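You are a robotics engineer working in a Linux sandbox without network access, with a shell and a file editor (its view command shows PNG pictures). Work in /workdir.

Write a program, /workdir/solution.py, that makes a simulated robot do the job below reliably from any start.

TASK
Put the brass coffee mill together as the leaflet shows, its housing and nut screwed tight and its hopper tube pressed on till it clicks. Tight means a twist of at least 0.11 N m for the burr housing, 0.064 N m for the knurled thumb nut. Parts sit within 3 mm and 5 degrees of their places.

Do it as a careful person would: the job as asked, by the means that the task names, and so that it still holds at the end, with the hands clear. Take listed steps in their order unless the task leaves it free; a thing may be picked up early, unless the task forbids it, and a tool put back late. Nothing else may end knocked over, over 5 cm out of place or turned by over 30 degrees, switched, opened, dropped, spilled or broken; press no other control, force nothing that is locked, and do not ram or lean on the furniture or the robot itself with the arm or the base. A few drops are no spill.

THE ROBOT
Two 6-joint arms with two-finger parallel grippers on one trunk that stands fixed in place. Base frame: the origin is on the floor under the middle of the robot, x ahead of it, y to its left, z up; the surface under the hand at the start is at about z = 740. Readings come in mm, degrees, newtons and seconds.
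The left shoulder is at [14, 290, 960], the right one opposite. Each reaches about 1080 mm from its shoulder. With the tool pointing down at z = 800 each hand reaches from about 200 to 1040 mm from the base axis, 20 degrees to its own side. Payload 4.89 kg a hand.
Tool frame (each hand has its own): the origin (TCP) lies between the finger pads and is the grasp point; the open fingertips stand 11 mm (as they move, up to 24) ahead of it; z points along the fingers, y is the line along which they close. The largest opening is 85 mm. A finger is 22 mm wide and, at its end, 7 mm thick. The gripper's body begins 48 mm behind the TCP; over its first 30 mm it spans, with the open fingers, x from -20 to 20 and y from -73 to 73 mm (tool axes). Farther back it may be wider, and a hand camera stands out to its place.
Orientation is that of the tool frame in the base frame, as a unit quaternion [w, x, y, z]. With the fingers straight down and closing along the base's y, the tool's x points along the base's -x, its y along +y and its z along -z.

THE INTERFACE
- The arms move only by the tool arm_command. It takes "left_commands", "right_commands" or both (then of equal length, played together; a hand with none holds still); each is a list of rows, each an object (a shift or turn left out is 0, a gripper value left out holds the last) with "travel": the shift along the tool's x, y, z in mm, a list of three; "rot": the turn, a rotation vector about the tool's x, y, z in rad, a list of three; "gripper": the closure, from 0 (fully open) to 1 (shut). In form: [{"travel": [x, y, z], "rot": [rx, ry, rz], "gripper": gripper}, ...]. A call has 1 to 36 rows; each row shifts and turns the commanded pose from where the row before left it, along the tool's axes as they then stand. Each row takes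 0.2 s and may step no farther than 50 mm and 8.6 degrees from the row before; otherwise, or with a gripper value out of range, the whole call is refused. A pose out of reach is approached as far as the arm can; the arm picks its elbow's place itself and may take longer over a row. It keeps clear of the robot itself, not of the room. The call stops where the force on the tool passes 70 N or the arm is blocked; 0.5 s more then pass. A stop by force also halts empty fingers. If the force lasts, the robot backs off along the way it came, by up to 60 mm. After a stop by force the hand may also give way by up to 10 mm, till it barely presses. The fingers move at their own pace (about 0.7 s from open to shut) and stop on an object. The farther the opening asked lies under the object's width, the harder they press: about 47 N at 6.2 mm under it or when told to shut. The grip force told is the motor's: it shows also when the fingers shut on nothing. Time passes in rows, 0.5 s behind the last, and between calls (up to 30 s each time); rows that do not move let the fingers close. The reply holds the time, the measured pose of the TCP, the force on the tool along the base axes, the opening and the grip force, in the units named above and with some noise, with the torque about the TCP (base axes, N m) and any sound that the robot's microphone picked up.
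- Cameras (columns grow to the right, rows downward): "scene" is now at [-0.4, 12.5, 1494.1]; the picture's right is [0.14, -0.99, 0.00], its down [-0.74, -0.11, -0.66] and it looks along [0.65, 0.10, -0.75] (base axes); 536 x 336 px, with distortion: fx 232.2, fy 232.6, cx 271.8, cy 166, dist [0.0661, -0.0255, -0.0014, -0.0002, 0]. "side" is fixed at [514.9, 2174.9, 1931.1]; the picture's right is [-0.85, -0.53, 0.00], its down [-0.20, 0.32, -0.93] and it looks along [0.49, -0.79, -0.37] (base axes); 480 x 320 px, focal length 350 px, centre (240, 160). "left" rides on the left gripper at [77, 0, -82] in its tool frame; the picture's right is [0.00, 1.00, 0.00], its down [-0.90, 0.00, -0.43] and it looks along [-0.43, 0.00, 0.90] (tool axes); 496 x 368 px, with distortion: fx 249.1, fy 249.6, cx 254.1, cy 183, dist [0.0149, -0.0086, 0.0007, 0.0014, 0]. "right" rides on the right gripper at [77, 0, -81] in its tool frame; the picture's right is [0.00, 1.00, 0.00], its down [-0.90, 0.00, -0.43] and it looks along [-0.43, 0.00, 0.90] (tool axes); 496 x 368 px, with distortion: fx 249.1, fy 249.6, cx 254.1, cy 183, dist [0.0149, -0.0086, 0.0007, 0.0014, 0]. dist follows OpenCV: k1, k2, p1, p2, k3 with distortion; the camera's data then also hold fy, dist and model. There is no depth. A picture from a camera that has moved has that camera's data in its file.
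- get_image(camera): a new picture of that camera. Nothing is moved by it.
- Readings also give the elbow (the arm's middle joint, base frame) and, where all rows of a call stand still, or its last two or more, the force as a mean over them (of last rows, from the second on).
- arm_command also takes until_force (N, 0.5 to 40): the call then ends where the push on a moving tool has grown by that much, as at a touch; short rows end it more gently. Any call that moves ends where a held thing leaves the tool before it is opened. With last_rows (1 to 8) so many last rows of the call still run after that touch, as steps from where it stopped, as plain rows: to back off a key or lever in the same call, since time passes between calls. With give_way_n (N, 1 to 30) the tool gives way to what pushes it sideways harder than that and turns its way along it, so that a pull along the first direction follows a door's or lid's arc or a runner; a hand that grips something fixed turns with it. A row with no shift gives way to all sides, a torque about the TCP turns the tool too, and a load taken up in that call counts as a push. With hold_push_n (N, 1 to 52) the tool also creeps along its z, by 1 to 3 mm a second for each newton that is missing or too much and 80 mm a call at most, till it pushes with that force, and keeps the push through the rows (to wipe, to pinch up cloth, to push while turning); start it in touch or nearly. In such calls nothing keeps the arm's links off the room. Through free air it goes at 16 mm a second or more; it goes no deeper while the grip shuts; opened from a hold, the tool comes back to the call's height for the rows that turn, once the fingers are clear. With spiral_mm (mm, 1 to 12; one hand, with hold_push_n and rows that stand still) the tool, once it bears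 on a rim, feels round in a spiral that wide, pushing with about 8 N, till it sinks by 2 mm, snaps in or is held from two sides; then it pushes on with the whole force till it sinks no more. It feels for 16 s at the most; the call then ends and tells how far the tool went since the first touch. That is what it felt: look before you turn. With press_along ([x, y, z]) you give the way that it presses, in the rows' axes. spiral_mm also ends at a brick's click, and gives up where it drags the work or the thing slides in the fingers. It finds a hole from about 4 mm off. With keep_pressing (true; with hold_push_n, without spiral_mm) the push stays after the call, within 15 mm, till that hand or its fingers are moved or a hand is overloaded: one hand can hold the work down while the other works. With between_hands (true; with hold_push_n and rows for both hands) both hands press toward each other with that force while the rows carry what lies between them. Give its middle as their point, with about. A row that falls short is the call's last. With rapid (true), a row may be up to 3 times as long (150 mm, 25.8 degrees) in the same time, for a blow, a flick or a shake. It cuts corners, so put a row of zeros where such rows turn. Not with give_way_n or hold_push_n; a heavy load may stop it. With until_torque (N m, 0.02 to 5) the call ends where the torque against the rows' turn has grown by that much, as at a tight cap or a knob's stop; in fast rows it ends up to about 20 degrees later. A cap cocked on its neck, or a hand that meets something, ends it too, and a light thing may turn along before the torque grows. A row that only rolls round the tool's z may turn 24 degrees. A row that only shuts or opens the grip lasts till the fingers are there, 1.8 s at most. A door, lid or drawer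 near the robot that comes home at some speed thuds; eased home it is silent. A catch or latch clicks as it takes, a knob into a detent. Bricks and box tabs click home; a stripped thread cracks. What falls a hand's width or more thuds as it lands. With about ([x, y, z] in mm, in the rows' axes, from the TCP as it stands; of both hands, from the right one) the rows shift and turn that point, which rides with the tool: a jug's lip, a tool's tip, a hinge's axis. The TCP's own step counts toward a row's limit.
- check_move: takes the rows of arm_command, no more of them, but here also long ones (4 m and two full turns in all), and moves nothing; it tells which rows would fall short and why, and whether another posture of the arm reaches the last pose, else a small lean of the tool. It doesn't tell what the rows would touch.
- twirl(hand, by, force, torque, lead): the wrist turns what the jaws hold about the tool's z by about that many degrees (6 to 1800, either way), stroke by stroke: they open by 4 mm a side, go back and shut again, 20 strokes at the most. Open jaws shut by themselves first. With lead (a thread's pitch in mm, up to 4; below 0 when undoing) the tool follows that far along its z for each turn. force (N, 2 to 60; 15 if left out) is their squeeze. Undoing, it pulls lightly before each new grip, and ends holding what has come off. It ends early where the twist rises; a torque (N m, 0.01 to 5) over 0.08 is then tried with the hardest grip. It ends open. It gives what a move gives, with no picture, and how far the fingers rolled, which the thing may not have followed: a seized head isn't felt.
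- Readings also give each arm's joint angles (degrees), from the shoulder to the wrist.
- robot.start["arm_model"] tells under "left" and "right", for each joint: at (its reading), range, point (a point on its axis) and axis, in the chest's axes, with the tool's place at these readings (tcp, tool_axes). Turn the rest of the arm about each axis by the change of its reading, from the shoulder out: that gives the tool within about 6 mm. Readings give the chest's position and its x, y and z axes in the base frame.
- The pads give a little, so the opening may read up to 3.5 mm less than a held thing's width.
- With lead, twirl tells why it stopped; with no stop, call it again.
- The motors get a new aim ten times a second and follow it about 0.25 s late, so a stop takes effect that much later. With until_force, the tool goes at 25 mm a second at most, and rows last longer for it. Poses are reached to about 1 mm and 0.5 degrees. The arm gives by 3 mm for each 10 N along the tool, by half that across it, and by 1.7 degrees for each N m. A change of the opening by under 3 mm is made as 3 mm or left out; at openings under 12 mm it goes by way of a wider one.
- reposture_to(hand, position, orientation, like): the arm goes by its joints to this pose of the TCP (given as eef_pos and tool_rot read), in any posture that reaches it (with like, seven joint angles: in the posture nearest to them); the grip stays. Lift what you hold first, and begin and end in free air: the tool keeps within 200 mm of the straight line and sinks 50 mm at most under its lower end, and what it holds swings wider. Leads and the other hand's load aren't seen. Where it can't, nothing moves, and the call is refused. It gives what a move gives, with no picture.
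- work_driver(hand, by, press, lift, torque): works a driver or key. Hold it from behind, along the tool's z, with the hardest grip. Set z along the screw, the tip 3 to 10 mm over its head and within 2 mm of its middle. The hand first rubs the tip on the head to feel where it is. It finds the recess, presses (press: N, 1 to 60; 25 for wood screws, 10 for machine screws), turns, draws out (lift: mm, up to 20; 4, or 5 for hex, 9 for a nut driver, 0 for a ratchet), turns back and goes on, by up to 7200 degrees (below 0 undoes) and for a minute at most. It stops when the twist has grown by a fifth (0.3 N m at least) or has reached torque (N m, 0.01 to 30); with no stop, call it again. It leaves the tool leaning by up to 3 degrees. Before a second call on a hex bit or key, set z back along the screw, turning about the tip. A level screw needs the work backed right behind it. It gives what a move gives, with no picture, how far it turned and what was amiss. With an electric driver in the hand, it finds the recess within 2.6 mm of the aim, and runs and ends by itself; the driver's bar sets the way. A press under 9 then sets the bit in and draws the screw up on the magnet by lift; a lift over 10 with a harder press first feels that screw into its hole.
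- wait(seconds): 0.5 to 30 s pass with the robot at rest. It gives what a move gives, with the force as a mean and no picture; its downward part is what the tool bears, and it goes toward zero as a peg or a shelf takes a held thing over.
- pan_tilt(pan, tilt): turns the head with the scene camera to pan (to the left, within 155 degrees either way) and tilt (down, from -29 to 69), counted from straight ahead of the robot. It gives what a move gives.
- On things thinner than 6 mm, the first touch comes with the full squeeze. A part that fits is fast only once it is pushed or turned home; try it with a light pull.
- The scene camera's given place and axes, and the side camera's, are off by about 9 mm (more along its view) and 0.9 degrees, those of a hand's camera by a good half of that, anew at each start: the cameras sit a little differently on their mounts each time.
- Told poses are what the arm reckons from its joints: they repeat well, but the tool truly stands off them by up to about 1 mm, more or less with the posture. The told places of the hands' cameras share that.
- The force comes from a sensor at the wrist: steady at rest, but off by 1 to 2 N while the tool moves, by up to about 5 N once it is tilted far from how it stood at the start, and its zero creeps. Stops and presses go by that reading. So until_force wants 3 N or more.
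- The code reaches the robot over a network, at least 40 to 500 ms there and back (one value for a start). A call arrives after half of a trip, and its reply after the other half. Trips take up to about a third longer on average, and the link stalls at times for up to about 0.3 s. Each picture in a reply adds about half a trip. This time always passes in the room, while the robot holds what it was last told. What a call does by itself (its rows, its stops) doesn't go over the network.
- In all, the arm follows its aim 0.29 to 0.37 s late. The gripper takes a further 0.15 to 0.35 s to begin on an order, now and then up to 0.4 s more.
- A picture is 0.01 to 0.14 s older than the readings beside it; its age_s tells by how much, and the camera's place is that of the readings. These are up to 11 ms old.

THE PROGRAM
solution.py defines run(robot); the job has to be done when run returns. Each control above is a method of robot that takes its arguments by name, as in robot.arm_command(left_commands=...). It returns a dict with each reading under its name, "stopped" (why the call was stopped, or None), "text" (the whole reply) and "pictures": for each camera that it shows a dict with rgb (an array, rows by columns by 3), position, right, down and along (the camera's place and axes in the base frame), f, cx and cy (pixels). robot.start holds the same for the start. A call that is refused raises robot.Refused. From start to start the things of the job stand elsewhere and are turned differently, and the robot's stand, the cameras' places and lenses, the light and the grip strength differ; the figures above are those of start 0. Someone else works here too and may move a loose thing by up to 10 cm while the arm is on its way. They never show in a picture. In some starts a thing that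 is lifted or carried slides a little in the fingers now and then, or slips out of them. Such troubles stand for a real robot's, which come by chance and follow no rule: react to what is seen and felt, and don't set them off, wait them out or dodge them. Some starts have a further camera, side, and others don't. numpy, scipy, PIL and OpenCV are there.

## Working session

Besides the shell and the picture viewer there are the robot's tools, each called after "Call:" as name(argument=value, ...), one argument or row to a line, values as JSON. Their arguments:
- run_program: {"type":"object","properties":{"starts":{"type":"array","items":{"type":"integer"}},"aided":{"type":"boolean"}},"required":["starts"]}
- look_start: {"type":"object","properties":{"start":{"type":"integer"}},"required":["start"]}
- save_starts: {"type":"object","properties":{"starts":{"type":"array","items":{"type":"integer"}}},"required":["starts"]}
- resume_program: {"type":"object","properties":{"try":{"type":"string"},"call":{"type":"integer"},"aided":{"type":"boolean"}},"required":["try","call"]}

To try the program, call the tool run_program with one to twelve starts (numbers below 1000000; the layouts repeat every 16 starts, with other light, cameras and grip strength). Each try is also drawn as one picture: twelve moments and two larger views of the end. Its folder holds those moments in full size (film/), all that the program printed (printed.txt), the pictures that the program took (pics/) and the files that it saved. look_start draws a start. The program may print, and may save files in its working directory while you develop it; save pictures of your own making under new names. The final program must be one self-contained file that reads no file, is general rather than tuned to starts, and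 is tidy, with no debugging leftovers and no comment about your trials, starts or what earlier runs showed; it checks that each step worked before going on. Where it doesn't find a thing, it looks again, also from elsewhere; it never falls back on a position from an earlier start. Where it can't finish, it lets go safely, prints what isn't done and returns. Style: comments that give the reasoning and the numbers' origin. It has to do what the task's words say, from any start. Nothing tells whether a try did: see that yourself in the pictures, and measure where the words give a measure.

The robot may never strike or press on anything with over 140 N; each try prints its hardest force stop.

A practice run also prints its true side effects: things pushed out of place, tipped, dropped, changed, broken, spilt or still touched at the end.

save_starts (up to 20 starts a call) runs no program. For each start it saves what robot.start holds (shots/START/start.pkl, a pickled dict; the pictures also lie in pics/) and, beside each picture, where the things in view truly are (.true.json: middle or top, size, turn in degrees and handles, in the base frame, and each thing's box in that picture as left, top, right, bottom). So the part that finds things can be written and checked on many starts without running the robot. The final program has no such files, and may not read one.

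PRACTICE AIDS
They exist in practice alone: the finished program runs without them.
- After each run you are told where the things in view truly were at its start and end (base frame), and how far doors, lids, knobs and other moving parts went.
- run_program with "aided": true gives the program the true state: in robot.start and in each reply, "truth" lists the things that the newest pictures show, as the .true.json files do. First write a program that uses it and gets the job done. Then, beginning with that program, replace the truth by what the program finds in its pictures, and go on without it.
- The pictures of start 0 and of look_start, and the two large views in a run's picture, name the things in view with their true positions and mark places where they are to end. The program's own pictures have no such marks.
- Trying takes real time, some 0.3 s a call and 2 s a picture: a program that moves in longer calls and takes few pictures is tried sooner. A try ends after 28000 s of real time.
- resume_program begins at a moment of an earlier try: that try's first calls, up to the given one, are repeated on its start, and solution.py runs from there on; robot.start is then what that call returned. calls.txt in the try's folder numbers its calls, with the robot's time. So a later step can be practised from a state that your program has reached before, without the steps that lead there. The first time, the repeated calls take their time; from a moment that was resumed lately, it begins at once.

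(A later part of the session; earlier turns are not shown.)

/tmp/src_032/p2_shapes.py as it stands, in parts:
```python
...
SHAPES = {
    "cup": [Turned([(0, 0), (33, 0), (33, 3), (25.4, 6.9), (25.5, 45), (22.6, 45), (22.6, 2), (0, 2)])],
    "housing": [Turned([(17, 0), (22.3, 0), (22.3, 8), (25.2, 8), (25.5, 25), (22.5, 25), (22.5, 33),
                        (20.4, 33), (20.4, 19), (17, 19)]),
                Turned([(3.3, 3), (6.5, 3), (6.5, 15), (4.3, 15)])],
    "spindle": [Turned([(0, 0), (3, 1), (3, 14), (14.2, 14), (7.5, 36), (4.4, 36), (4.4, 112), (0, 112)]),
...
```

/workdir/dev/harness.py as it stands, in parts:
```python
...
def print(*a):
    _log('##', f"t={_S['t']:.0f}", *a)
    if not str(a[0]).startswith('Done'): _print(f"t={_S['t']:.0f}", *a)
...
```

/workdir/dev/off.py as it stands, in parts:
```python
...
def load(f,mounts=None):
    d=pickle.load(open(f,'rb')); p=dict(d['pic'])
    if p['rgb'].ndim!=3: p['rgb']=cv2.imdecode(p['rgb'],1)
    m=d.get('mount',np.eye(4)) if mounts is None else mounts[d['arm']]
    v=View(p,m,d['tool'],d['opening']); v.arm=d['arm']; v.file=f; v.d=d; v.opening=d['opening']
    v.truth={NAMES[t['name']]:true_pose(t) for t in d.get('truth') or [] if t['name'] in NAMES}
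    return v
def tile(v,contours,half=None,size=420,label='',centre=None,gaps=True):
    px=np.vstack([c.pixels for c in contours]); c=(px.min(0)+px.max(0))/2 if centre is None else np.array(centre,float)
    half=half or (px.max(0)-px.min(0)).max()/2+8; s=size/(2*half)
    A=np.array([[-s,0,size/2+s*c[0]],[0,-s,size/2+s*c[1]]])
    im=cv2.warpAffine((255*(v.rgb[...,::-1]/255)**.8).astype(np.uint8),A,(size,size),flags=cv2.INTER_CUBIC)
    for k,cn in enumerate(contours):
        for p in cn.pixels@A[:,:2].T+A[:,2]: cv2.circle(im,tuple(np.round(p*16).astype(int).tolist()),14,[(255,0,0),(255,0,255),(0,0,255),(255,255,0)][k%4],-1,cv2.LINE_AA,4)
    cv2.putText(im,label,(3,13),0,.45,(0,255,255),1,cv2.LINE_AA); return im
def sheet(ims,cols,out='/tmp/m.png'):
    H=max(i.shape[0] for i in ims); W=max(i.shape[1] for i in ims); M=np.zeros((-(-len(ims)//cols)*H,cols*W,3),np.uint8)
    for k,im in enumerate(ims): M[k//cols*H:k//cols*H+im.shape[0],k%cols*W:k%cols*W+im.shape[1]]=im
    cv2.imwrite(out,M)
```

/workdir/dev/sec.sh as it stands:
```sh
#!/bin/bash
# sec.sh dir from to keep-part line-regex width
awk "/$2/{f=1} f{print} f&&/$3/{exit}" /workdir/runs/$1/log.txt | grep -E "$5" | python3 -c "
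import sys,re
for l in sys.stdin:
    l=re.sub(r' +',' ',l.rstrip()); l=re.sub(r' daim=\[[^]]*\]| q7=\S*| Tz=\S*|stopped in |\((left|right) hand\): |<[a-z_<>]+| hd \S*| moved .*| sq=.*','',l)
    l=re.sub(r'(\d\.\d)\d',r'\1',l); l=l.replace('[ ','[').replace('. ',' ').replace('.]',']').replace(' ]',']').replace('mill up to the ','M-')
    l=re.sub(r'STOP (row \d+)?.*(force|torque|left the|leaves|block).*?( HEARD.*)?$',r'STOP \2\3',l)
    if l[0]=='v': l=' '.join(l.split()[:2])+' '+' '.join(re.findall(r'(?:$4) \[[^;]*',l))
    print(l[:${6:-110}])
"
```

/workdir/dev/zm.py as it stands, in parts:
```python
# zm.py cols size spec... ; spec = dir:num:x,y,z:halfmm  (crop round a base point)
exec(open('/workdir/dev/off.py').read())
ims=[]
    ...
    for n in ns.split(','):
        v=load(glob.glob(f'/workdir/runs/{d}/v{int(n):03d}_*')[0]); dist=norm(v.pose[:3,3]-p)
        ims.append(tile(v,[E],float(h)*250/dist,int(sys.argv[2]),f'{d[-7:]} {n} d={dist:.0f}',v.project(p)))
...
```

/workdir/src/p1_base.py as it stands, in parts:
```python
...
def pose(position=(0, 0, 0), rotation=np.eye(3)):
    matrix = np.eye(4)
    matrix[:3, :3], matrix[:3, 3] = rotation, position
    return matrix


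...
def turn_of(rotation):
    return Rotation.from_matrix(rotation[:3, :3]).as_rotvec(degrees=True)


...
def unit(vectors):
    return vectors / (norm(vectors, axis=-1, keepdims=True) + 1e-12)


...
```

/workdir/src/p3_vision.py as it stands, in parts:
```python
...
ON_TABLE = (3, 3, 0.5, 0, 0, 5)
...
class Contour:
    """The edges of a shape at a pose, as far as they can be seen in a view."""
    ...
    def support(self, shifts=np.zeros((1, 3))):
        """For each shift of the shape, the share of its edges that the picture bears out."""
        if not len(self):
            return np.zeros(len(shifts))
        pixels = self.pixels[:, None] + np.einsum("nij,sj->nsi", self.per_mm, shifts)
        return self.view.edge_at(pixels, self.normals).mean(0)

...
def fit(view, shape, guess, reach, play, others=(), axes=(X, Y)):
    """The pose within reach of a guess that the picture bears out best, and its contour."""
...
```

Call:
run_program(
  starts=[3,4,6,10,11,15,2,30,8,9,5,12],
  aided=true,
)

```text
start 3: the program ran to its end; ended at 676 s after 323 calls; force stops 0; side effects: none; picture: runs/033_start3/film.png
truly, at the start (base frame, mm): mill cup middle [815.0, -75.0, 762.0], turned 157.0 degrees; burr spindle middle [957.0, 9.0, 813.0], turned -69.0 degrees; ring burr middle [838.0, 46.0, 752.0], turned 167.0 degrees; domed lid middle [686.0, 90.0, 750.0], turned -143.0 degrees; mill crank middle [905.0, -259.0, 756.0], turned -167.0 degrees; burr housing middle [682.0, 1.0, 756.0], turned 145.0 degrees; hopper tube middle [903.0, 228.0, 765.0], turned 134.0 degrees; knurled thumb nut middle [924.0, 125.0, 746.0], turned 69.0 degrees
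truly, at the end (base frame, mm): mill cup middle [677.0, -90.0, 762.0], turned 162.0 degrees; burr spindle middle [677.0, -90.0, 847.0], turned -61.0 degrees; ring burr middle [677.0, -90.0, 807.0], turned -149.0 degrees; domed lid middle [678.0, -90.0, 881.0], turned -68.0 degrees; mill crank middle [685.0, 59.0, 756.0], turned -110.0 degrees; burr housing middle [677.0, -90.0, 793.0], turned 145.0 degrees; hopper tube middle [677.0, -90.0, 839.0], turned 118.0 degrees; knurled thumb nut middle [924.0, 125.0, 746.0], turned 69.0 degrees
t=74 Trying again: the housing is not where it was.
t=482 Trying again: the crank is not where it was.
t=506 Trying again: the crank did not sit right.
t=525 Trying again: the crank is not where it was.
t=573 Trying again: the crank is not in the fingers.
t=640 Trying again: the crank is not in the fingers.
t=660 Trying again: no hand can take the crank where it lies.
t=664 Trying again: no hand can take the crank where it lies.
t=666 Trying again: no hand can take the crank where it lies.
t=668 Stopped: no hand can take the crank where it lies. Not done: put the crank on, screw the thumb nut on.
t=676 end cpu 51 calls 322

start 4: the program ran to its end; ended at 818 s after 361 calls; force stops 0; side effects: none; picture: runs/033_start4/film.png
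truly, at the start (base frame, mm): mill cup middle [816.0, 189.0, 762.0], turned -2.0 degrees; burr spindle middle [817.0, -201.0, 813.0], turned -126.0 degrees; ring burr middle [610.0, -179.0, 752.0], turned 165.0 degrees; domed lid middle [631.0, -68.0, 750.0], turned -17.0 degrees; mill crank middle [565.0, -391.0, 756.0], turned -112.0 degrees; burr housing middle [710.0, 23.0, 756.0], turned -76.0 degrees; hopper tube middle [512.0, -10.0, 765.0], turned 88.0 degrees; knurled thumb nut middle [707.0, -238.0, 746.0], turned -138.0 degrees; spindle block middle [817.0, -200.0, 749.0], turned -126.0 degrees
truly, at the end (base frame, mm): mill cup middle [626.0, 22.0, 762.0], turned -38.0 degrees; burr spindle middle [626.0, 22.0, 847.0], turned 111.0 degrees; domed lid middle [626.0, 22.0, 881.0], turned -74.0 degrees; mill crank middle [591.0, 9.0, 907.0], turned -159.0 degrees; burr housing middle [626.0, 22.0, 793.0], turned -83.0 degrees; hopper tube middle [626.0, 22.0, 839.0], turned -23.0 degrees; knurled thumb nut middle [625.0, 22.0, 912.0], turned 1.0 degrees
t=280 Trying again: the ring is not in the fingers.
t=581 Trying again: the nut is not in the fingers.
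t=817 end cpu 45 calls 360

start 6: the program ran to its end; ended at 1186 s after 497 calls; force stops 0; side effects: none; picture: runs/033_start6/film.png
truly, at the start (base frame, mm): mill cup middle [779.0, 4.0, 762.0], turned 1.0 degrees; burr spindle middle [918.0, -119.0, 813.0], turned -96.0 degrees; ring burr middle [817.0, -99.0, 752.0], turned 25.0 degrees; domed lid middle [756.0, 215.0, 750.0], turned 135.0 degrees; mill crank middle [804.0, -228.0, 756.0], turned 19.0 degrees; burr housing middle [853.0, 143.0, 756.0], turned -44.0 degrees; hopper tube middle [653.0, 32.0, 765.0], turned 80.0 degrees; knurled thumb nut middle [948.0, 56.0, 746.0], turned 142.0 degrees; spindle block middle [918.0, -119.0, 749.0], turned -96.0 degrees
truly, at the end (base frame, mm): mill cup middle [669.0, -76.0, 762.0], turned -2.0 degrees; domed lid middle [669.0, -75.0, 881.0], turned 40.0 degrees; mill crank middle [682.0, -41.0, 907.0], turned 69.0 degrees; burr housing middle [669.0, -76.0, 793.0], turned -77.0 degrees; hopper tube middle [669.0, -76.0, 839.0], turned 174.0 degrees; knurled thumb nut middle [669.0, -74.0, 912.0], turned 53.0 degrees
t=381 Trying again: the tube has moved in the fingers.
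t=494 Trying again: the lid is not in the fingers.
t=593 Trying again: the crank is not in the fingers.
t=918 Trying again: the nut does not come tight.
t=1002 Trying again: the left arm was stopped on its way.
t=1009 Trying again: the left arm was stopped on its way.
t=1144 Trying again: the left arm was stopped on its way.
t=1150 Trying again: the left arm was stopped on its way.
t=1157 Trying again: the left arm was stopped on its way.
t=1163 Trying again: the left arm was stopped on its way.
t=1169 Trying again: the left arm was stopped on its way.
t=1175 Stopped: the left arm was stopped on its way. Not done: screw the thumb nut on.
t=1185 end cpu 52 calls 496

start 10: the program ran to its end; ended at 730 s after 327 calls; force stops 0; side effects: none; picture: runs/033_start10/film.png
truly, at the start (base frame, mm): mill cup middle [704.0, 115.0, 762.0], turned -47.0 degrees; burr spindle middle [664.0, -49.0, 813.0], turned -74.0 degrees; ring burr middle [798.0, 106.0, 752.0], turned 114.0 degrees; domed lid middle [868.0, 236.0, 750.0], turned 139.0 degrees; mill crank middle [563.0, -153.0, 756.0], turned -53.0 degrees; burr housing middle [899.0, 139.0, 756.0], turned 129.0 degrees; hopper tube middle [668.0, 249.0, 765.0], turned -70.0 degrees; knurled thumb nut middle [630.0, 96.0, 746.0], turned 2.0 degrees; spindle block middle [664.0, -49.0, 749.0], turned -74.0 degrees
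truly, at the end (base frame, mm): mill cup middle [569.0, 41.0, 762.0], turned -43.0 degrees; burr spindle middle [568.0, 41.0, 847.0], turned -161.0 degrees; ring burr middle [569.0, 40.0, 807.0], turned 22.0 degrees; domed lid middle [569.0, 40.0, 881.0], turned -27.0 degrees; mill crank middle [534.0, 28.0, 907.0], turned -161.0 degrees; burr housing middle [569.0, 41.0, 793.0], turned -67.0 degrees; hopper tube middle [569.0, 41.0, 839.0], turned 46.0 degrees; knurled thumb nut middle [568.0, 40.0, 912.0], turned 98.0 degrees
t=420 Trying again: the lid is not in the fingers.
t=730 end cpu 47 calls 326

start 11: the program ran to its end; ended at 1510 s after 818 calls; force stops 0; side effects: none; picture: runs/033_start11/film.png
truly, at the start (base frame, mm): mill cup middle [722.0, 293.0, 762.0], turned -77.0 degrees; burr spindle middle [855.0, -143.0, 813.0], turned -61.0 degrees; ring burr middle [790.0, -52.0, 752.0], turned 23.0 degrees; domed lid middle [886.0, 54.0, 750.0], turned -118.0 degrees; mill crank middle [639.0, -152.0, 756.0], turned -52.0 degrees; burr housing middle [832.0, 169.0, 756.0], turned 73.0 degrees; hopper tube middle [683.0, -20.0, 765.0], turned 114.0 degrees; knurled thumb nut middle [788.0, 30.0, 746.0], turned -150.0 degrees; spindle block middle [855.0, -143.0, 749.0], turned -61.0 degrees
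truly, at the end (base frame, mm): mill cup middle [640.0, 83.0, 762.0], turned -145.0 degrees; burr spindle middle [639.0, 83.0, 847.0], turned 62.0 degrees; domed lid middle [639.0, 83.0, 881.0], turned -119.0 degrees; mill crank middle [607.0, 100.0, 906.0], turned 152.0 degrees; burr housing middle [640.0, 83.0, 793.0], turned -115.0 degrees; hopper tube middle [640.0, 83.0, 839.0], turned -96.0 degrees; knurled thumb nut middle [788.0, 30.0, 746.0], turned -150.0 degrees
t=566 Trying again: the crank did not sit right.
t=651 Trying again: the crank did not sit right.
t=718 Trying again: the crank did not sit right.
t=920 Trying again: the crank does not go in.
t=1024 Trying again: the crank did not sit right.
t=1234 Trying again: the crank does not go in.
t=1343 Trying again: the crank did not sit right.
t=1432 Trying again: the crank did not sit right.
t=1500 Stopped: the crank did not sit right. Not done: put the crank on, screw the thumb nut on.
t=1509 end cpu 73 calls 817

start 15: the program ran to its end; ended at 622 s after 302 calls; force stops 0; side effects: none; picture: runs/033_start15/film.png
truly, at the start (base frame, mm): mill cup middle [802.0, 173.0, 762.0], turned -159.0 degrees; burr spindle middle [830.0, 30.0, 813.0], turned -103.0 degrees; ring burr middle [650.0, 14.0, 752.0], turned -130.0 degrees; domed lid middle [775.0, 509.0, 750.0], turned 157.0 degrees; mill crank middle [600.0, 219.0, 756.0], turned 56.0 degrees; burr housing middle [848.0, 334.0, 756.0], turned -27.0 degrees; hopper tube middle [689.0, 371.0, 765.0], turned 23.0 degrees; knurled thumb nut middle [950.0, -169.0, 746.0], turned 40.0 degrees; spindle block middle [830.0, 30.0, 749.0], turned -103.0 degrees
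truly, at the end (base frame, mm): mill cup middle [608.0, -59.0, 762.0], turned -172.0 degrees; burr spindle middle [609.0, -59.0, 847.0], turned 135.0 degrees; ring burr middle [608.0, -59.0, 807.0], turned -121.0 degrees; domed lid middle [609.0, -59.0, 881.0], turned 126.0 degrees; mill crank middle [635.0, -33.0, 907.0], turned 45.0 degrees; burr housing middle [608.0, -59.0, 793.0], turned -53.0 degrees; hopper tube middle [608.0, -59.0, 839.0], turned -89.0 degrees; knurled thumb nut middle [950.0, -169.0, 746.0], turned 40.0 degrees
t=72 Trying again: the cup is not in the fingers.
t=94 Trying again: the cup is not where it was.
t=376 Trying again: the tube is not in the fingers.
t=595 Trying again: the crank did not sit right.
t=598 Trying again: no hand can take the crank where it lies.
t=600 Trying again: no hand can take the crank where it lies.
t=602 Trying again: no hand can take the crank where it lies.
t=604 Trying again: no hand can take the crank where it lies.
t=606 Trying again: no hand can take the crank where it lies.
t=608 Trying again: no hand can take the crank where it lies.
t=610 Trying again: no hand can take the crank where it lies.
t=612 Stopped: no hand can take the crank where it lies. Not done: put the crank on, screw the thumb nut on.
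t=621 end cpu 47 calls 301

start 2: the program ran to its end; ended at 1645 s after 737 calls; force stops 0; side effects: none; picture: runs/033_start2/film.png
truly, at the start (base frame, mm): mill cup middle [852.0, -196.0, 762.0], turned -36.0 degrees; burr spindle middle [684.0, -5.0, 813.0], turned -101.0 degrees; ring burr middle [588.0, 124.0, 752.0], turned 45.0 degrees; domed lid middle [613.0, 450.0, 750.0], turned -66.0 degrees; mill crank middle [810.0, -89.0, 756.0], turned -20.0 degrees; burr housing middle [715.0, 203.0, 756.0], turned 108.0 degrees; hopper tube middle [848.0, 181.0, 765.0], turned -15.0 degrees; knurled thumb nut middle [721.0, 67.0, 746.0], turned -47.0 degrees; spindle block middle [684.0, -5.0, 749.0], turned -101.0 degrees
truly, at the end (base frame, mm): mill cup middle [556.0, 28.0, 762.0], turned -28.0 degrees; burr spindle middle [556.0, 28.0, 847.0], turned -172.0 degrees; ring burr middle [556.0, 28.0, 807.0], turned 52.0 degrees; domed lid middle [555.0, 28.0, 881.0], turned -43.0 degrees; mill crank middle [519.0, 23.0, 907.0], turned -173.0 degrees; burr housing middle [556.0, 28.0, 793.0], turned 173.0 degrees; hopper tube middle [556.0, 28.0, 839.0], turned 135.0 degrees; knurled thumb nut middle [555.0, 28.0, 912.0], turned 111.0 degrees
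t=106 Trying again: the housing is not in the fingers.
t=145 Trying again: the housing is not in the fingers.
t=703 Trying again: the crank did not sit right.
t=930 Trying again: the crank does not go in.
t=1046 Trying again: the crank did not sit right.
t=1118 Trying again: the crank is not in the fingers.
t=1486 Trying again: the nut does not come tight.
t=1506 Trying again: the mill up to the lid is not where it was.
t=1644 end cpu 65 calls 736

start 30: the program ran to its end; ended at 730 s after 333 calls; force stops 0; side effects: none; picture: runs/033_start30/film.png
truly, at the start (base frame, mm): mill cup middle [780.0, 32.0, 762.0], turned 124.0 degrees; burr spindle middle [925.0, 21.0, 813.0], turned -50.0 degrees; ring burr middle [693.0, -92.0, 752.0], turned -104.0 degrees; domed lid middle [872.0, 388.0, 750.0], turned 94.0 degrees; mill crank middle [921.0, -212.0, 756.0], turned 65.0 degrees; burr housing middle [705.0, 304.0, 756.0], turned -78.0 degrees; hopper tube middle [913.0, 185.0, 765.0], turned -66.0 degrees; knurled thumb nut middle [964.0, 113.0, 746.0], turned -166.0 degrees
truly, at the end (base frame, mm): mill cup middle [726.0, -1.0, 762.0], turned 81.0 degrees; burr spindle middle [726.0, -2.0, 847.0], turned -123.0 degrees; ring burr middle [726.0, -1.0, 807.0], turned -95.0 degrees; domed lid middle [726.0, -2.0, 881.0], turned 60.0 degrees; mill crank middle [706.0, -32.0, 907.0], turned -123.0 degrees; burr housing middle [726.0, -1.0, 793.0], turned 158.0 degrees; hopper tube middle [726.0, -1.0, 839.0], turned -72.0 degrees; knurled thumb nut middle [726.0, -2.0, 912.0], turned 109.0 degrees
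t=72 Trying again: the cup is not in the fingers.
t=729 end cpu 43 calls 332

start 8: the program ran to its end; ended at 871 s after 420 calls; force stops 0; side effects: none; picture: runs/033_start8/film.png
truly, at the start (base frame, mm): mill cup middle [627.0, 138.0, 762.0], turned -147.0 degrees; burr spindle middle [659.0, -31.0, 813.0], turned -117.0 degrees; ring burr middle [528.0, -56.0, 752.0], turned 120.0 degrees; domed lid middle [750.0, 133.0, 750.0], turned 141.0 degrees; mill crank middle [732.0, -210.0, 756.0], turned -124.0 degrees; burr housing middle [704.0, 406.0, 756.0], turned 176.0 degrees; hopper tube middle [601.0, 359.0, 765.0], turned -160.0 degrees; knurled thumb nut middle [821.0, 202.0, 746.0], turned 157.0 degrees; spindle block middle [659.0, -31.0, 749.0], turned -117.0 degrees
truly, at the end (base frame, mm): mill cup middle [626.0, 140.0, 762.0], turned -148.0 degrees; burr spindle middle [626.0, 140.0, 847.0], turned -154.0 degrees; ring burr middle [627.0, 140.0, 807.0], turned 157.0 degrees; domed lid middle [626.0, 140.0, 881.0], turned 153.0 degrees; mill crank middle [593.0, 124.0, 907.0], turned -154.0 degrees; burr housing middle [626.0, 140.0, 793.0], turned -140.0 degrees; hopper tube middle [626.0, 140.0, 839.0], turned -93.0 degrees; knurled thumb nut middle [626.0, 140.0, 912.0], turned 17.0 degrees
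t=607 Trying again: the crank does not go in.
t=871 end cpu 42 calls 419

start 9: the program ran to its end; ended at 709 s after 318 calls; force stops 0; side effects: none; picture: runs/033_start9/film.png
truly, at the start (base frame, mm): mill cup middle [643.0, 276.0, 762.0], turned 131.0 degrees; burr spindle middle [729.0, 134.0, 813.0], turned -100.0 degrees; ring burr middle [634.0, 140.0, 752.0], turned -176.0 degrees; domed lid middle [516.0, 318.0, 750.0], turned -148.0 degrees; mill crank middle [775.0, 243.0, 756.0], turned 17.0 degrees; burr housing middle [679.0, 542.0, 756.0], turned -73.0 degrees; hopper tube middle [671.0, 406.0, 765.0], turned 81.0 degrees; knurled thumb nut middle [553.0, 155.0, 746.0], turned 94.0 degrees; spindle block middle [729.0, 135.0, 749.0], turned -100.0 degrees
truly, at the end (base frame, mm): mill cup middle [637.0, -1.0, 762.0], turned -155.0 degrees; burr spindle middle [637.0, -1.0, 847.0], turned -61.0 degrees; ring burr middle [637.0, -1.0, 807.0], turned -130.0 degrees; domed lid middle [516.0, 318.0, 750.0], turned -148.0 degrees; mill crank middle [775.0, 243.0, 756.0], turned 17.0 degrees; burr housing middle [637.0, -1.0, 793.0], turned -53.0 degrees; hopper tube middle [683.0, 74.0, 766.0], turned 51.0 degrees; knurled thumb nut middle [553.0, 155.0, 746.0], turned 94.0 degrees
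t=74 Trying again: the cup is not in the fingers.
t=139 Trying again: the housing is not in the fingers.
t=416 Trying again: the spindle did not sit right.
t=498 Trying again: the tube is not in the fingers.
t=548 Trying again: the tube is nowhere to be seen.
t=552 Trying again: the tube has not been found yet.
t=599 Trying again: the tube is nowhere to be seen.
t=603 Trying again: the tube has not been found yet.
t=647 Trying again: the tube is nowhere to be seen.
t=652 Trying again: the tube has not been found yet.
t=697 Trying again: the tube is nowhere to be seen.
t=701 Stopped: the tube has not been found yet. Not done: press the hopper tube on, put the lid on, put the crank on, screw the thumb nut on.
t=708 end cpu 47 calls 317

start 5: the program ran to its end; ended at 840 s after 349 calls; force stops 0; side effects: none; picture: runs/033_start5/film.png
truly, at the start (base frame, mm): mill cup middle [625.0, -144.0, 762.0], turned -110.0 degrees; burr spindle middle [669.0, 46.0, 813.0], turned -59.0 degrees; ring burr middle [816.0, 193.0, 752.0], turned -101.0 degrees; domed lid middle [589.0, 231.0, 750.0], turned -165.0 degrees; mill crank middle [800.0, 261.0, 756.0], turned -23.0 degrees; burr housing middle [727.0, 165.0, 756.0], turned 114.0 degrees; hopper tube middle [764.0, 345.0, 765.0], turned -15.0 degrees; knurled thumb nut middle [533.0, 43.0, 746.0], turned 12.0 degrees; spindle block middle [668.0, 46.0, 749.0], turned -59.0 degrees; leaflet middle [1003.0, 160.0, 873.0], turned -87.0 degrees
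truly, at the end (base frame, mm): mill cup middle [623.0, -145.0, 762.0], turned -111.0 degrees; domed lid middle [622.0, -145.0, 881.0], turned -79.0 degrees; mill crank middle [586.0, -142.0, 907.0], turned 175.0 degrees; burr housing middle [623.0, -145.0, 793.0], turned 26.0 degrees; hopper tube middle [623.0, -145.0, 839.0], turned 100.0 degrees; knurled thumb nut middle [621.0, -145.0, 912.0], turned 18.0 degrees
t=566 Trying again: the lid did not sit right.
t=840 end cpu 42 calls 348

start 12: the program ran to its end; ended at 747 s after 348 calls; force stops 0; side effects: none; picture: runs/033_start12/film.png
truly, at the start (base frame, mm): mill cup middle [674.0, 195.0, 762.0], turned -1.0 degrees; burr spindle middle [756.0, -66.0, 813.0], turned -123.0 degrees; ring burr middle [563.0, -187.0, 752.0], turned -134.0 degrees; domed lid middle [612.0, -44.0, 750.0], turned 53.0 degrees; mill crank middle [831.0, -205.0, 756.0], turned -165.0 degrees; burr housing middle [710.0, 296.0, 756.0], turned 62.0 degrees; hopper tube middle [783.0, 127.0, 765.0], turned 17.0 degrees; knurled thumb nut middle [736.0, -366.0, 746.0], turned 14.0 degrees; spindle block middle [756.0, -66.0, 749.0], turned -123.0 degrees
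truly, at the end (base frame, mm): mill cup middle [650.0, 42.0, 762.0], turned 0.0 degrees; domed lid middle [650.0, 42.0, 881.0], turned -9.0 degrees; mill crank middle [620.0, 20.0, 907.0], turned -144.0 degrees; burr housing middle [650.0, 42.0, 793.0], turned 153.0 degrees; hopper tube middle [650.0, 42.0, 839.0], turned -35.0 degrees; knurled thumb nut middle [649.0, 42.0, 912.0], turned 8.0 degrees
t=241 Trying again: the ring is not where it was.
t=746 end cpu 45 calls 347
```

```bash
cd /workdir; cp -r src /tmp/src_033; dev/sec.sh 033_start15 'Done: put the lid' 'no hand can' 'crank|spindle' '.' 150
```

```text
## t=538 Done: put the lid on
c253 t=543.3 l travel n=20 p=[580.4 194.1 819] yaw=56.0 w=43.5 g=0.0 F=[1.4 0.7 0.8]
v068 reach_for crank [596, 204] z740 y49 t0
 fit spot crank s=0.5 [575.4 175.5 740.0] tilt [0 0]
c255 t=544.8 l reach_for n=1 p=[579.1 182.1 819.2] yaw=56.0 w=43.5 g=0.0 F=[1.3 1.1 0.8]
c256 t=547.9 l reach_for n=11 p=[579.1 181.8 768.3] yaw=56.1 w=43.5 g=0.0 F=[0.9 1 1.1]
v069 reach_for crank [596, 204] z740 y49 t0
 fit spot crank s=0.6 [573.8 177.0 740.0] tilt [0 0]
c258 t=549.4 l reach_for n=1 p=[577.3 182.9 768.5] yaw=53.3 w=43.5 g=0.1 F=[1.4 1 1.1]
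c259 t=551.7 l jaws n=1 p=[577.2 182.9 768.6] yaw=53.3 w=16.0 g=40.5 F=[1.2 0.8 1.2]
c260 t=553.2 l take n=3 p=[578 183.2 793.7] yaw=53.3 w=16.0 g=40.8 F=[1.1 1.1 0]
c261 t=557.1 l travel n=15 p=[603.3 21.4 919.8] yaw=65.9 w=16.0 g=40.6 F=[1 0.7 -0.4]
v070 views_of_load spindle [609, -59] z779 y150 t0 crank [615, 47] z891 y66 t1
 inhand crank [0.0 -0.1 -0.1] tilt 1
 fit spot M-lid s=0.5 [608.5 -59.0 739.2] tilt [0 0]
 fit spot_load crank s=0.6 [600.4 15.5 891.2] tilt [-0.0 0.1]
 fit spot_spindle ? s=0.4 [608.4 -58.5 779] tilt [0.0 0.1]
c263 t=560.9 l travel n=11 p=[611.7 -52.6 953.6] yaw=65.9 w=16.0 g=41.1 F=[0.8 1 -0.5]
v071 bring spindle [609, -59] z779 y150 t0 crank [624, -27] z925 y66 t1
 inhand crank [0.7 -0.4 0.0] tilt 1
 fit spot_load crank s=0.6 [609.0 -58.9 925.0] tilt [-0.0 0.1]
 fit spot_spindle ? s=0.0 [607.3 -60.1 779] tilt [-0.1 0.1]
c265 t=562.5 l feed n=2 p=[611.8 -52.5 949] yaw=65.9 w=16.0 g=40.7 F=[0.2 0.8 0.1]
c266 t=563.6 l centre n=1 p=[611.9 -52.6 948.9] yaw=65.9 w=16.0 g=40.8 F=[0.6 1 0.3]
 miss [-0.0 0.1] lean [0.2 0.8]
c267 t=565.8 l feed n=7 p=[611.6 -52 935.4] yaw=65.9 w=16.0 g=41.1 F=[0.8 0.9 0.3]
c268 t=567.1 l feed n=2 p=[611.4 -52 935.4] yaw=65.9 w=16.0 g=40.7 F=[0.5 0.5 0.8]
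c269 t=568.2 l centre n=1 p=[611.3 -51.9 935.9] yaw=66.0 w=16.0 g=40.7 F=[0.7 0.9 -0.1]
c270 t=569.3 l centre n=1 p=[611.3 -52 935.9] yaw=66.0 w=16.0 g=40.2 F=[0.9 0.6 0.1]
 miss [0.1 -0.0] lean [-0.5 0.1]
c271 t=572.2 l feed n=10 p=[611.6 -52.2 920.8] yaw=65.9 w=16.0 g=40.7 F=[0.7 1.3 0.9] STOP force
c272 t=573.9 l jaws n=1 p=[611 -52.1 921.1] yaw=65.9 w=32.0 g=0.2 F=[1.1 1.4 0.7]
v072 let_go spindle [608, -59] z779 y151 t1 crank [624, -26] z891 y64 t2
 fit spot crank s=0.7 [608.9 -57.7 891.0] tilt [0 -0]
 fit spot_spindle ? s=0.5 [608.4 -58.2 779] tilt [-0.1 0.1]
c274 t=579.2 l travel n=20 p=[568.3 -58.8 1004.9] yaw=0.0 w=32.0 g=0.1 F=[-0.4 -0.2 -1.4]
v073 side_views spindle [608, -59] z779 y151 t1 crank [624, -26] z891 y64 t2
 fit spot M-lid s=0.4 [616.1 -58.4 740.2] tilt [0 0]
 sits crank False lift -3.0 s=0.2 min 0.0
c276 t=582.7 l travel n=11 p=[585.2 -98.2 1040.2] yaw=0.1 w=85.1 g=0.1 F=[-0.2 0.4 0.3]
v074 overview spindle [608, -59] z779 y151 t1 crank [624, -26] z891 y64 t2
c278 t=585.3 l travel n=7 p=[545.1 -18.1 1039.9] yaw=0.2 w=85.1 g=0.1 F=[0.1 -0.0 0.2]
v075 overview spindle [608, -59] z779 y151 t1 crank [624, -26] z891 y64 t2
 detect crank [678.0 -25.1 740] tilt [0 0]
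c280 t=590.4 l travel n=16 p=[663.6 34.9 863.8] yaw=-44.8 w=85.1 g=0.1 F=[0.3 0.8 -1.1]
v076 side_views crank [635, -33] z888 y45 t4
c282 t=594.8 l travel n=16 p=[719.5 35.2 863.6] yaw=-134.9 w=85.1 g=0.1 F=[0.3 1.3 0.8]
v077 side_views 
 detect crank [1231.6 -305.9 749.2] tilt [83.8 32.6]
## t=595 Trying again: the crank did not sit right.
c284 t=596.5 l jaws n=1 p=[719.5 35.2 863.6] yaw=-134.9 w=85.1 g=0.1 F=[0.5 1.2 0.7]
c285 t=597.6 r jaws n=1 p=[429.5 -559.9 1060] yaw=-0.1 w=85.1 g=0.0 F=[-0.3 0.6 0.4]
## t=598 Trying again: no hand can take the crank where it lies.
```

```bash
cd /workdir && for s in 2 3 4 5 6 8 9 10 11 12 15 30; do echo -n "$s: "; grep -h "   sits" runs/033_start$s/log.txt | awk '{printf "%s%s %s %s| ", substr($2,1,3), ($3=="True"?"":"!"), $5, substr($6,4)}'; echo; done
```

```text
2: hou -0.5 .56| hou 0.0 .51| spi 1.5 .50| rin 0.5 .63| tub 0.0 .72| tub 0.0 .68| lid -0.5 .62| cra! -3.0 .35| cra! -3.0 .30| cra! -3.0 .30| cra! -3.0 .27| cra 0.5 .41| nut -0.5 .74| nut -8.0 .68| nut -0.5 .65| 
3: hou -0.5 .63| hou 0.0 .57| spi 1.0 .54| rin 0.5 .73| tub 0.0 .70| tub 0.0 .67| lid 0.0 .59| cra! 2.5 .17| 
4: hou -0.5 .59| hou 0.0 .53| spi 1.5 .46| rin 0.0 .68| tub 0.0 .68| tub 0.0 .62| lid -3.0 .42| cra -3.0 .37| nut -5.5 .62| nut -3.0 .71| 
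5: hou -0.5 .69| hou -0.5 .65| spi 1.0 .58| rin 0.5 .72| tub 0.0 .69| tub -0.5 .64| lid! -3.0 .36| lid -3.0 .58| cra -1.0 .56| nut -0.5 .69| nut -3.0 .43| 
6: hou -0.5 .61| hou 0.0 .54| spi 1.5 .49| rin 0.5 .70| tub -0.5 .68| tub 0.0 .65| lid 0.5 .58| cra -3.0 .38| nut -4.5 .65| nut -6.5 .67| nut -6.0 .69| 
8: hou -0.5 .57| hou 0.0 .50| spi 2.0 .48| rin 0.5 .69| tub 0.5 .70| tub 1.0 .63| lid -3.0 .45| cra -3.0 .44| nut -4.0 .45| nut 1.0 .65| 
9: hou 0.0 .47| hou 0.0 .44| spi! 1.5 .35| spi 1.0 .39| rin 0.0 .59| 
10: hou -0.5 .68| hou -0.5 .65| spi 2.0 .52| rin 0.0 .75| tub 0.0 .72| tub 0.0 .68| lid -0.5 .65| cra 1.0 .44| nut -0.5 .67| nut 0.0 .60| 
11: hou 0.0 .64| hou 0.0 .61| spi 1.5 .54| rin 0.0 .69| tub -0.5 .68| tub 0.0 .64| lid -0.5 .60| cra! -3.0 .19| cra! -3.0 .34| cra! -3.0 .29| cra! -3.0 .33| cra! -3.0 .30| cra! -3.0 .32| cra! -3.0 .30| cra! -3.0 .24| cra! -3.0 .35| 
12: hou -0.5 .60| hou 0.0 .55| spi 1.5 .52| rin 0.0 .72| tub 0.0 .74| tub -0.5 .67| lid 0.0 .63| cra 0.0 .45| nut -0.5 .67| nut 0.5 .60| 
15: hou -0.5 .57| hou -0.5 .48| spi 1.5 .43| rin 0.0 .72| tub -0.5 .61| tub -0.5 .58| lid -3.0 .37| cra! -3.0 .26| 
30: hou 0.5 .65| hou 0.5 .60| spi 2.0 .47| rin 1.0 .69| tub 0.5 .66| tub 0.5 .61| lid -3.0 .37| cra 2.0 .48| nut 0.5 .49| nut 1.5 .52| 
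```

```bash
cd /workdir && cat dev/zm.py; cat > dev/sv.py <<'E'
# sv.py cols size dir:num ... : whole pictures (rotated as is) with believed contours
exec(open('/workdir/dev/off.py').read())
ims=[]
for a in sys.argv[3:]:
    d,ns=a.split(':')
    for n in ns.split(','):
        v=load(glob.glob(f'/workdir/runs/{d}/v{int(n):03d}_*')[0])
        im=(255*(v.rgb[...,::-1]/255)**.8).astype(np.uint8); s=float(sys.argv[2])
        im=cv2.resize(im[::-1,::-1],None,fx=s,fy=s,interpolation=cv2.INTER_CUBIC); cv2.putText(im,f'{d} {n}',(3,13),0,.45,(0,255,255),1); ims.append(im)
sheet(ims,int(sys.argv[1]))
E
python3 dev/sv.py 3 1 033_start15:67,73,76 033_start11:68 033_start4:70 033_start10:70; ls runs/033_start11 | grep side | tr '\n' ' '
```

```text
# zm.py cols size spec... ; spec = dir:num:x,y,z:halfmm  (crop round a base point)
exec(open('/workdir/dev/off.py').read())
ims=[]
class E: pixels=np.array([[-99,-99.]])
for sp in sys.argv[3:]:
    d,ns,p,h=sp.split(':'); p=np.array(p.split(','),float)
    for n in ns.split(','):
        v=load(glob.glob(f'/workdir/runs/{d}/v{int(n):03d}_*')[0]); dist=norm(v.pose[:3,3]-p)
        ims.append(tile(v,[E],float(h)*250/dist,int(sys.argv[2]),f'{d[-7:]} {n} d={dist:.0f}',v.project(p)))
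sheet(ims,int(sys.argv[1]))
v016_side_views.pkl v019_side_views.pkl v022_side_views.pkl v023_side_views.pkl v024_side_views.pkl v027_side_views.pkl v033_side_views.pkl v045_side_views.pkl v047_side_views.pkl v053_side_views.pkl v059_side_views.pkl v071_side_views.pkl v087_side_views.pkl v099_side_views.pkl v120_side_views.pkl v132_side_views.pkl v153_side_views.pkl v165_side_views.pkl v181_side_views.pkl 
```

View /tmp/m.png

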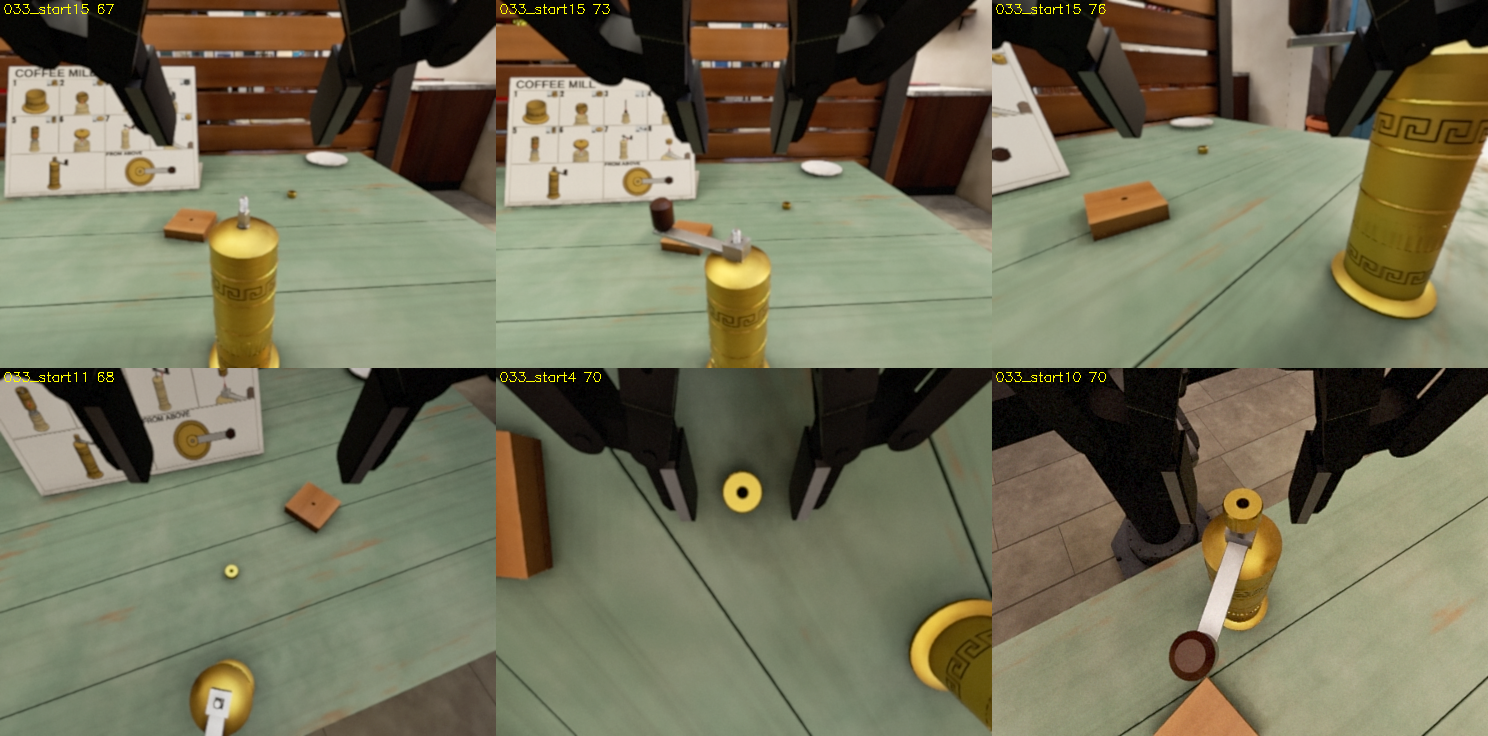

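```bash
cd /workdir && cat > /tmp/q.py <<'E'
exec(open('/workdir/dev/off.py').read())
ims=[]
for d,n in (('033_start15',67),('033_start15',73),('033_start11',71),('033_start11',59)):
    v=load(glob.glob(f'/workdir/runs/{d}/v{n:03d}_*')[0]); mill=v.d['mill']; P=v.d['parts']
    F=pose([*P[mill][:2,3],740]); print(d,n,F[:3,3],v.truth['cup'][:3,3],v.mount[:3,3],turn_of(v.mount))
    others=[(SHAPES[k],f) for k,f in P.items() if k!=mill]
    w=unit((F[:3,3]-v.pose[:3,3])*[1,1,0]); c=Contour(v,SHAPES[mill],F,others)
    print([round(max(c.support(np.array([w*s+np.cross(w,Z)*t for t in np.arange(-2,2.1,.5)]))),2) for s in range(-10,11)])
    T,c2=fit(v,SHAPES[mill],F,10,ON_TABLE,others); print(T[:3,3],c2.support())
    ims+=[tile(v,[c],size=480),tile(v,[c2],size=480)]
sheet(ims[:6],3)
E
python3 /tmp/q.py
```

```text
033_start15 67 [608.39 -58.64 740.  ] [608. -59. 740.] [1.7  0.39 2.97] [-0.54  0.07  0.21]
[np.float64(0.24), np.float64(0.28), np.float64(0.31), np.float64(0.32), np.float64(0.31), np.float64(0.33), np.float64(0.34), np.float64(0.35), np.float64(0.36), np.float64(0.38), np.float64(0.38), np.float64(0.39), np.float64(0.41), np.float64(0.39), np.float64(0.38), np.float64(0.38), np.float64(0.38), np.float64(0.41), np.float64(0.43), np.float64(0.41), np.float64(0.36)]
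[615.25 -58.19 739.99] [0.36]
033_start15 73 [608.52 -59.04 740.  ] [608. -59. 740.] [1.7  0.39 2.97] [-0.54  0.07  0.21]
[np.float64(0.25), np.float64(0.27), np.float64(0.31), np.float64(0.33), np.float64(0.34), np.float64(0.33), np.float64(0.33), np.float64(0.35), np.float64(0.39), np.float64(0.44), np.float64(0.48), np.float64(0.49), np.float64(0.47), np.float64(0.44), np.float64(0.42), np.float64(0.45), np.float64(0.53), np.float64(0.56), np.float64(0.53), np.float64(0.47), np.float64(0.38)]
[616.13 -58.42 740.23] [0.48]
033_start11 71 [643.11  87.97 740.  ] [639.  83. 740.] [ 2.28 -1.32  0.92] [ 0.03  0.62 -0.46]
[np.float64(0.29), np.float64(0.32), np.float64(0.37), np.float64(0.42), np.float64(0.42), np.float64(0.43), np.float64(0.41), np.float64(0.39), np.float64(0.38), np.float64(0.4), np.float64(0.46), np.float64(0.44), np.float64(0.38), np.float64(0.31), np.float64(0.25), np.float64(0.21), np.float64(0.2), np.float64(0.2), np.float64(0.19), np.float64(0.19), np.float64(0.18)]
[640.41  89.93 740.14] [0.45]
033_start11 59 [638.54  82.44 740.  ] [639.  83. 740.] [ 2.28 -1.32  0.92] [ 0.03  0.62 -0.46]
[np.float64(0.2), np.float64(0.23), np.float64(0.26), np.float64(0.28), np.float64(0.29), np.float64(0.3), np.float64(0.33), np.float64(0.34), np.float64(0.39), np.float64(0.43), np.float64(0.44), np.float64(0.45), np.float64(0.43), np.float64(0.4), np.float64(0.38), np.float64(0.4), np.float64(0.47), np.float64(0.48), np.float64(0.43), np.float64(0.35), np.float64(0.27)]
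[643.11  87.97 740.14] [0.41]
```

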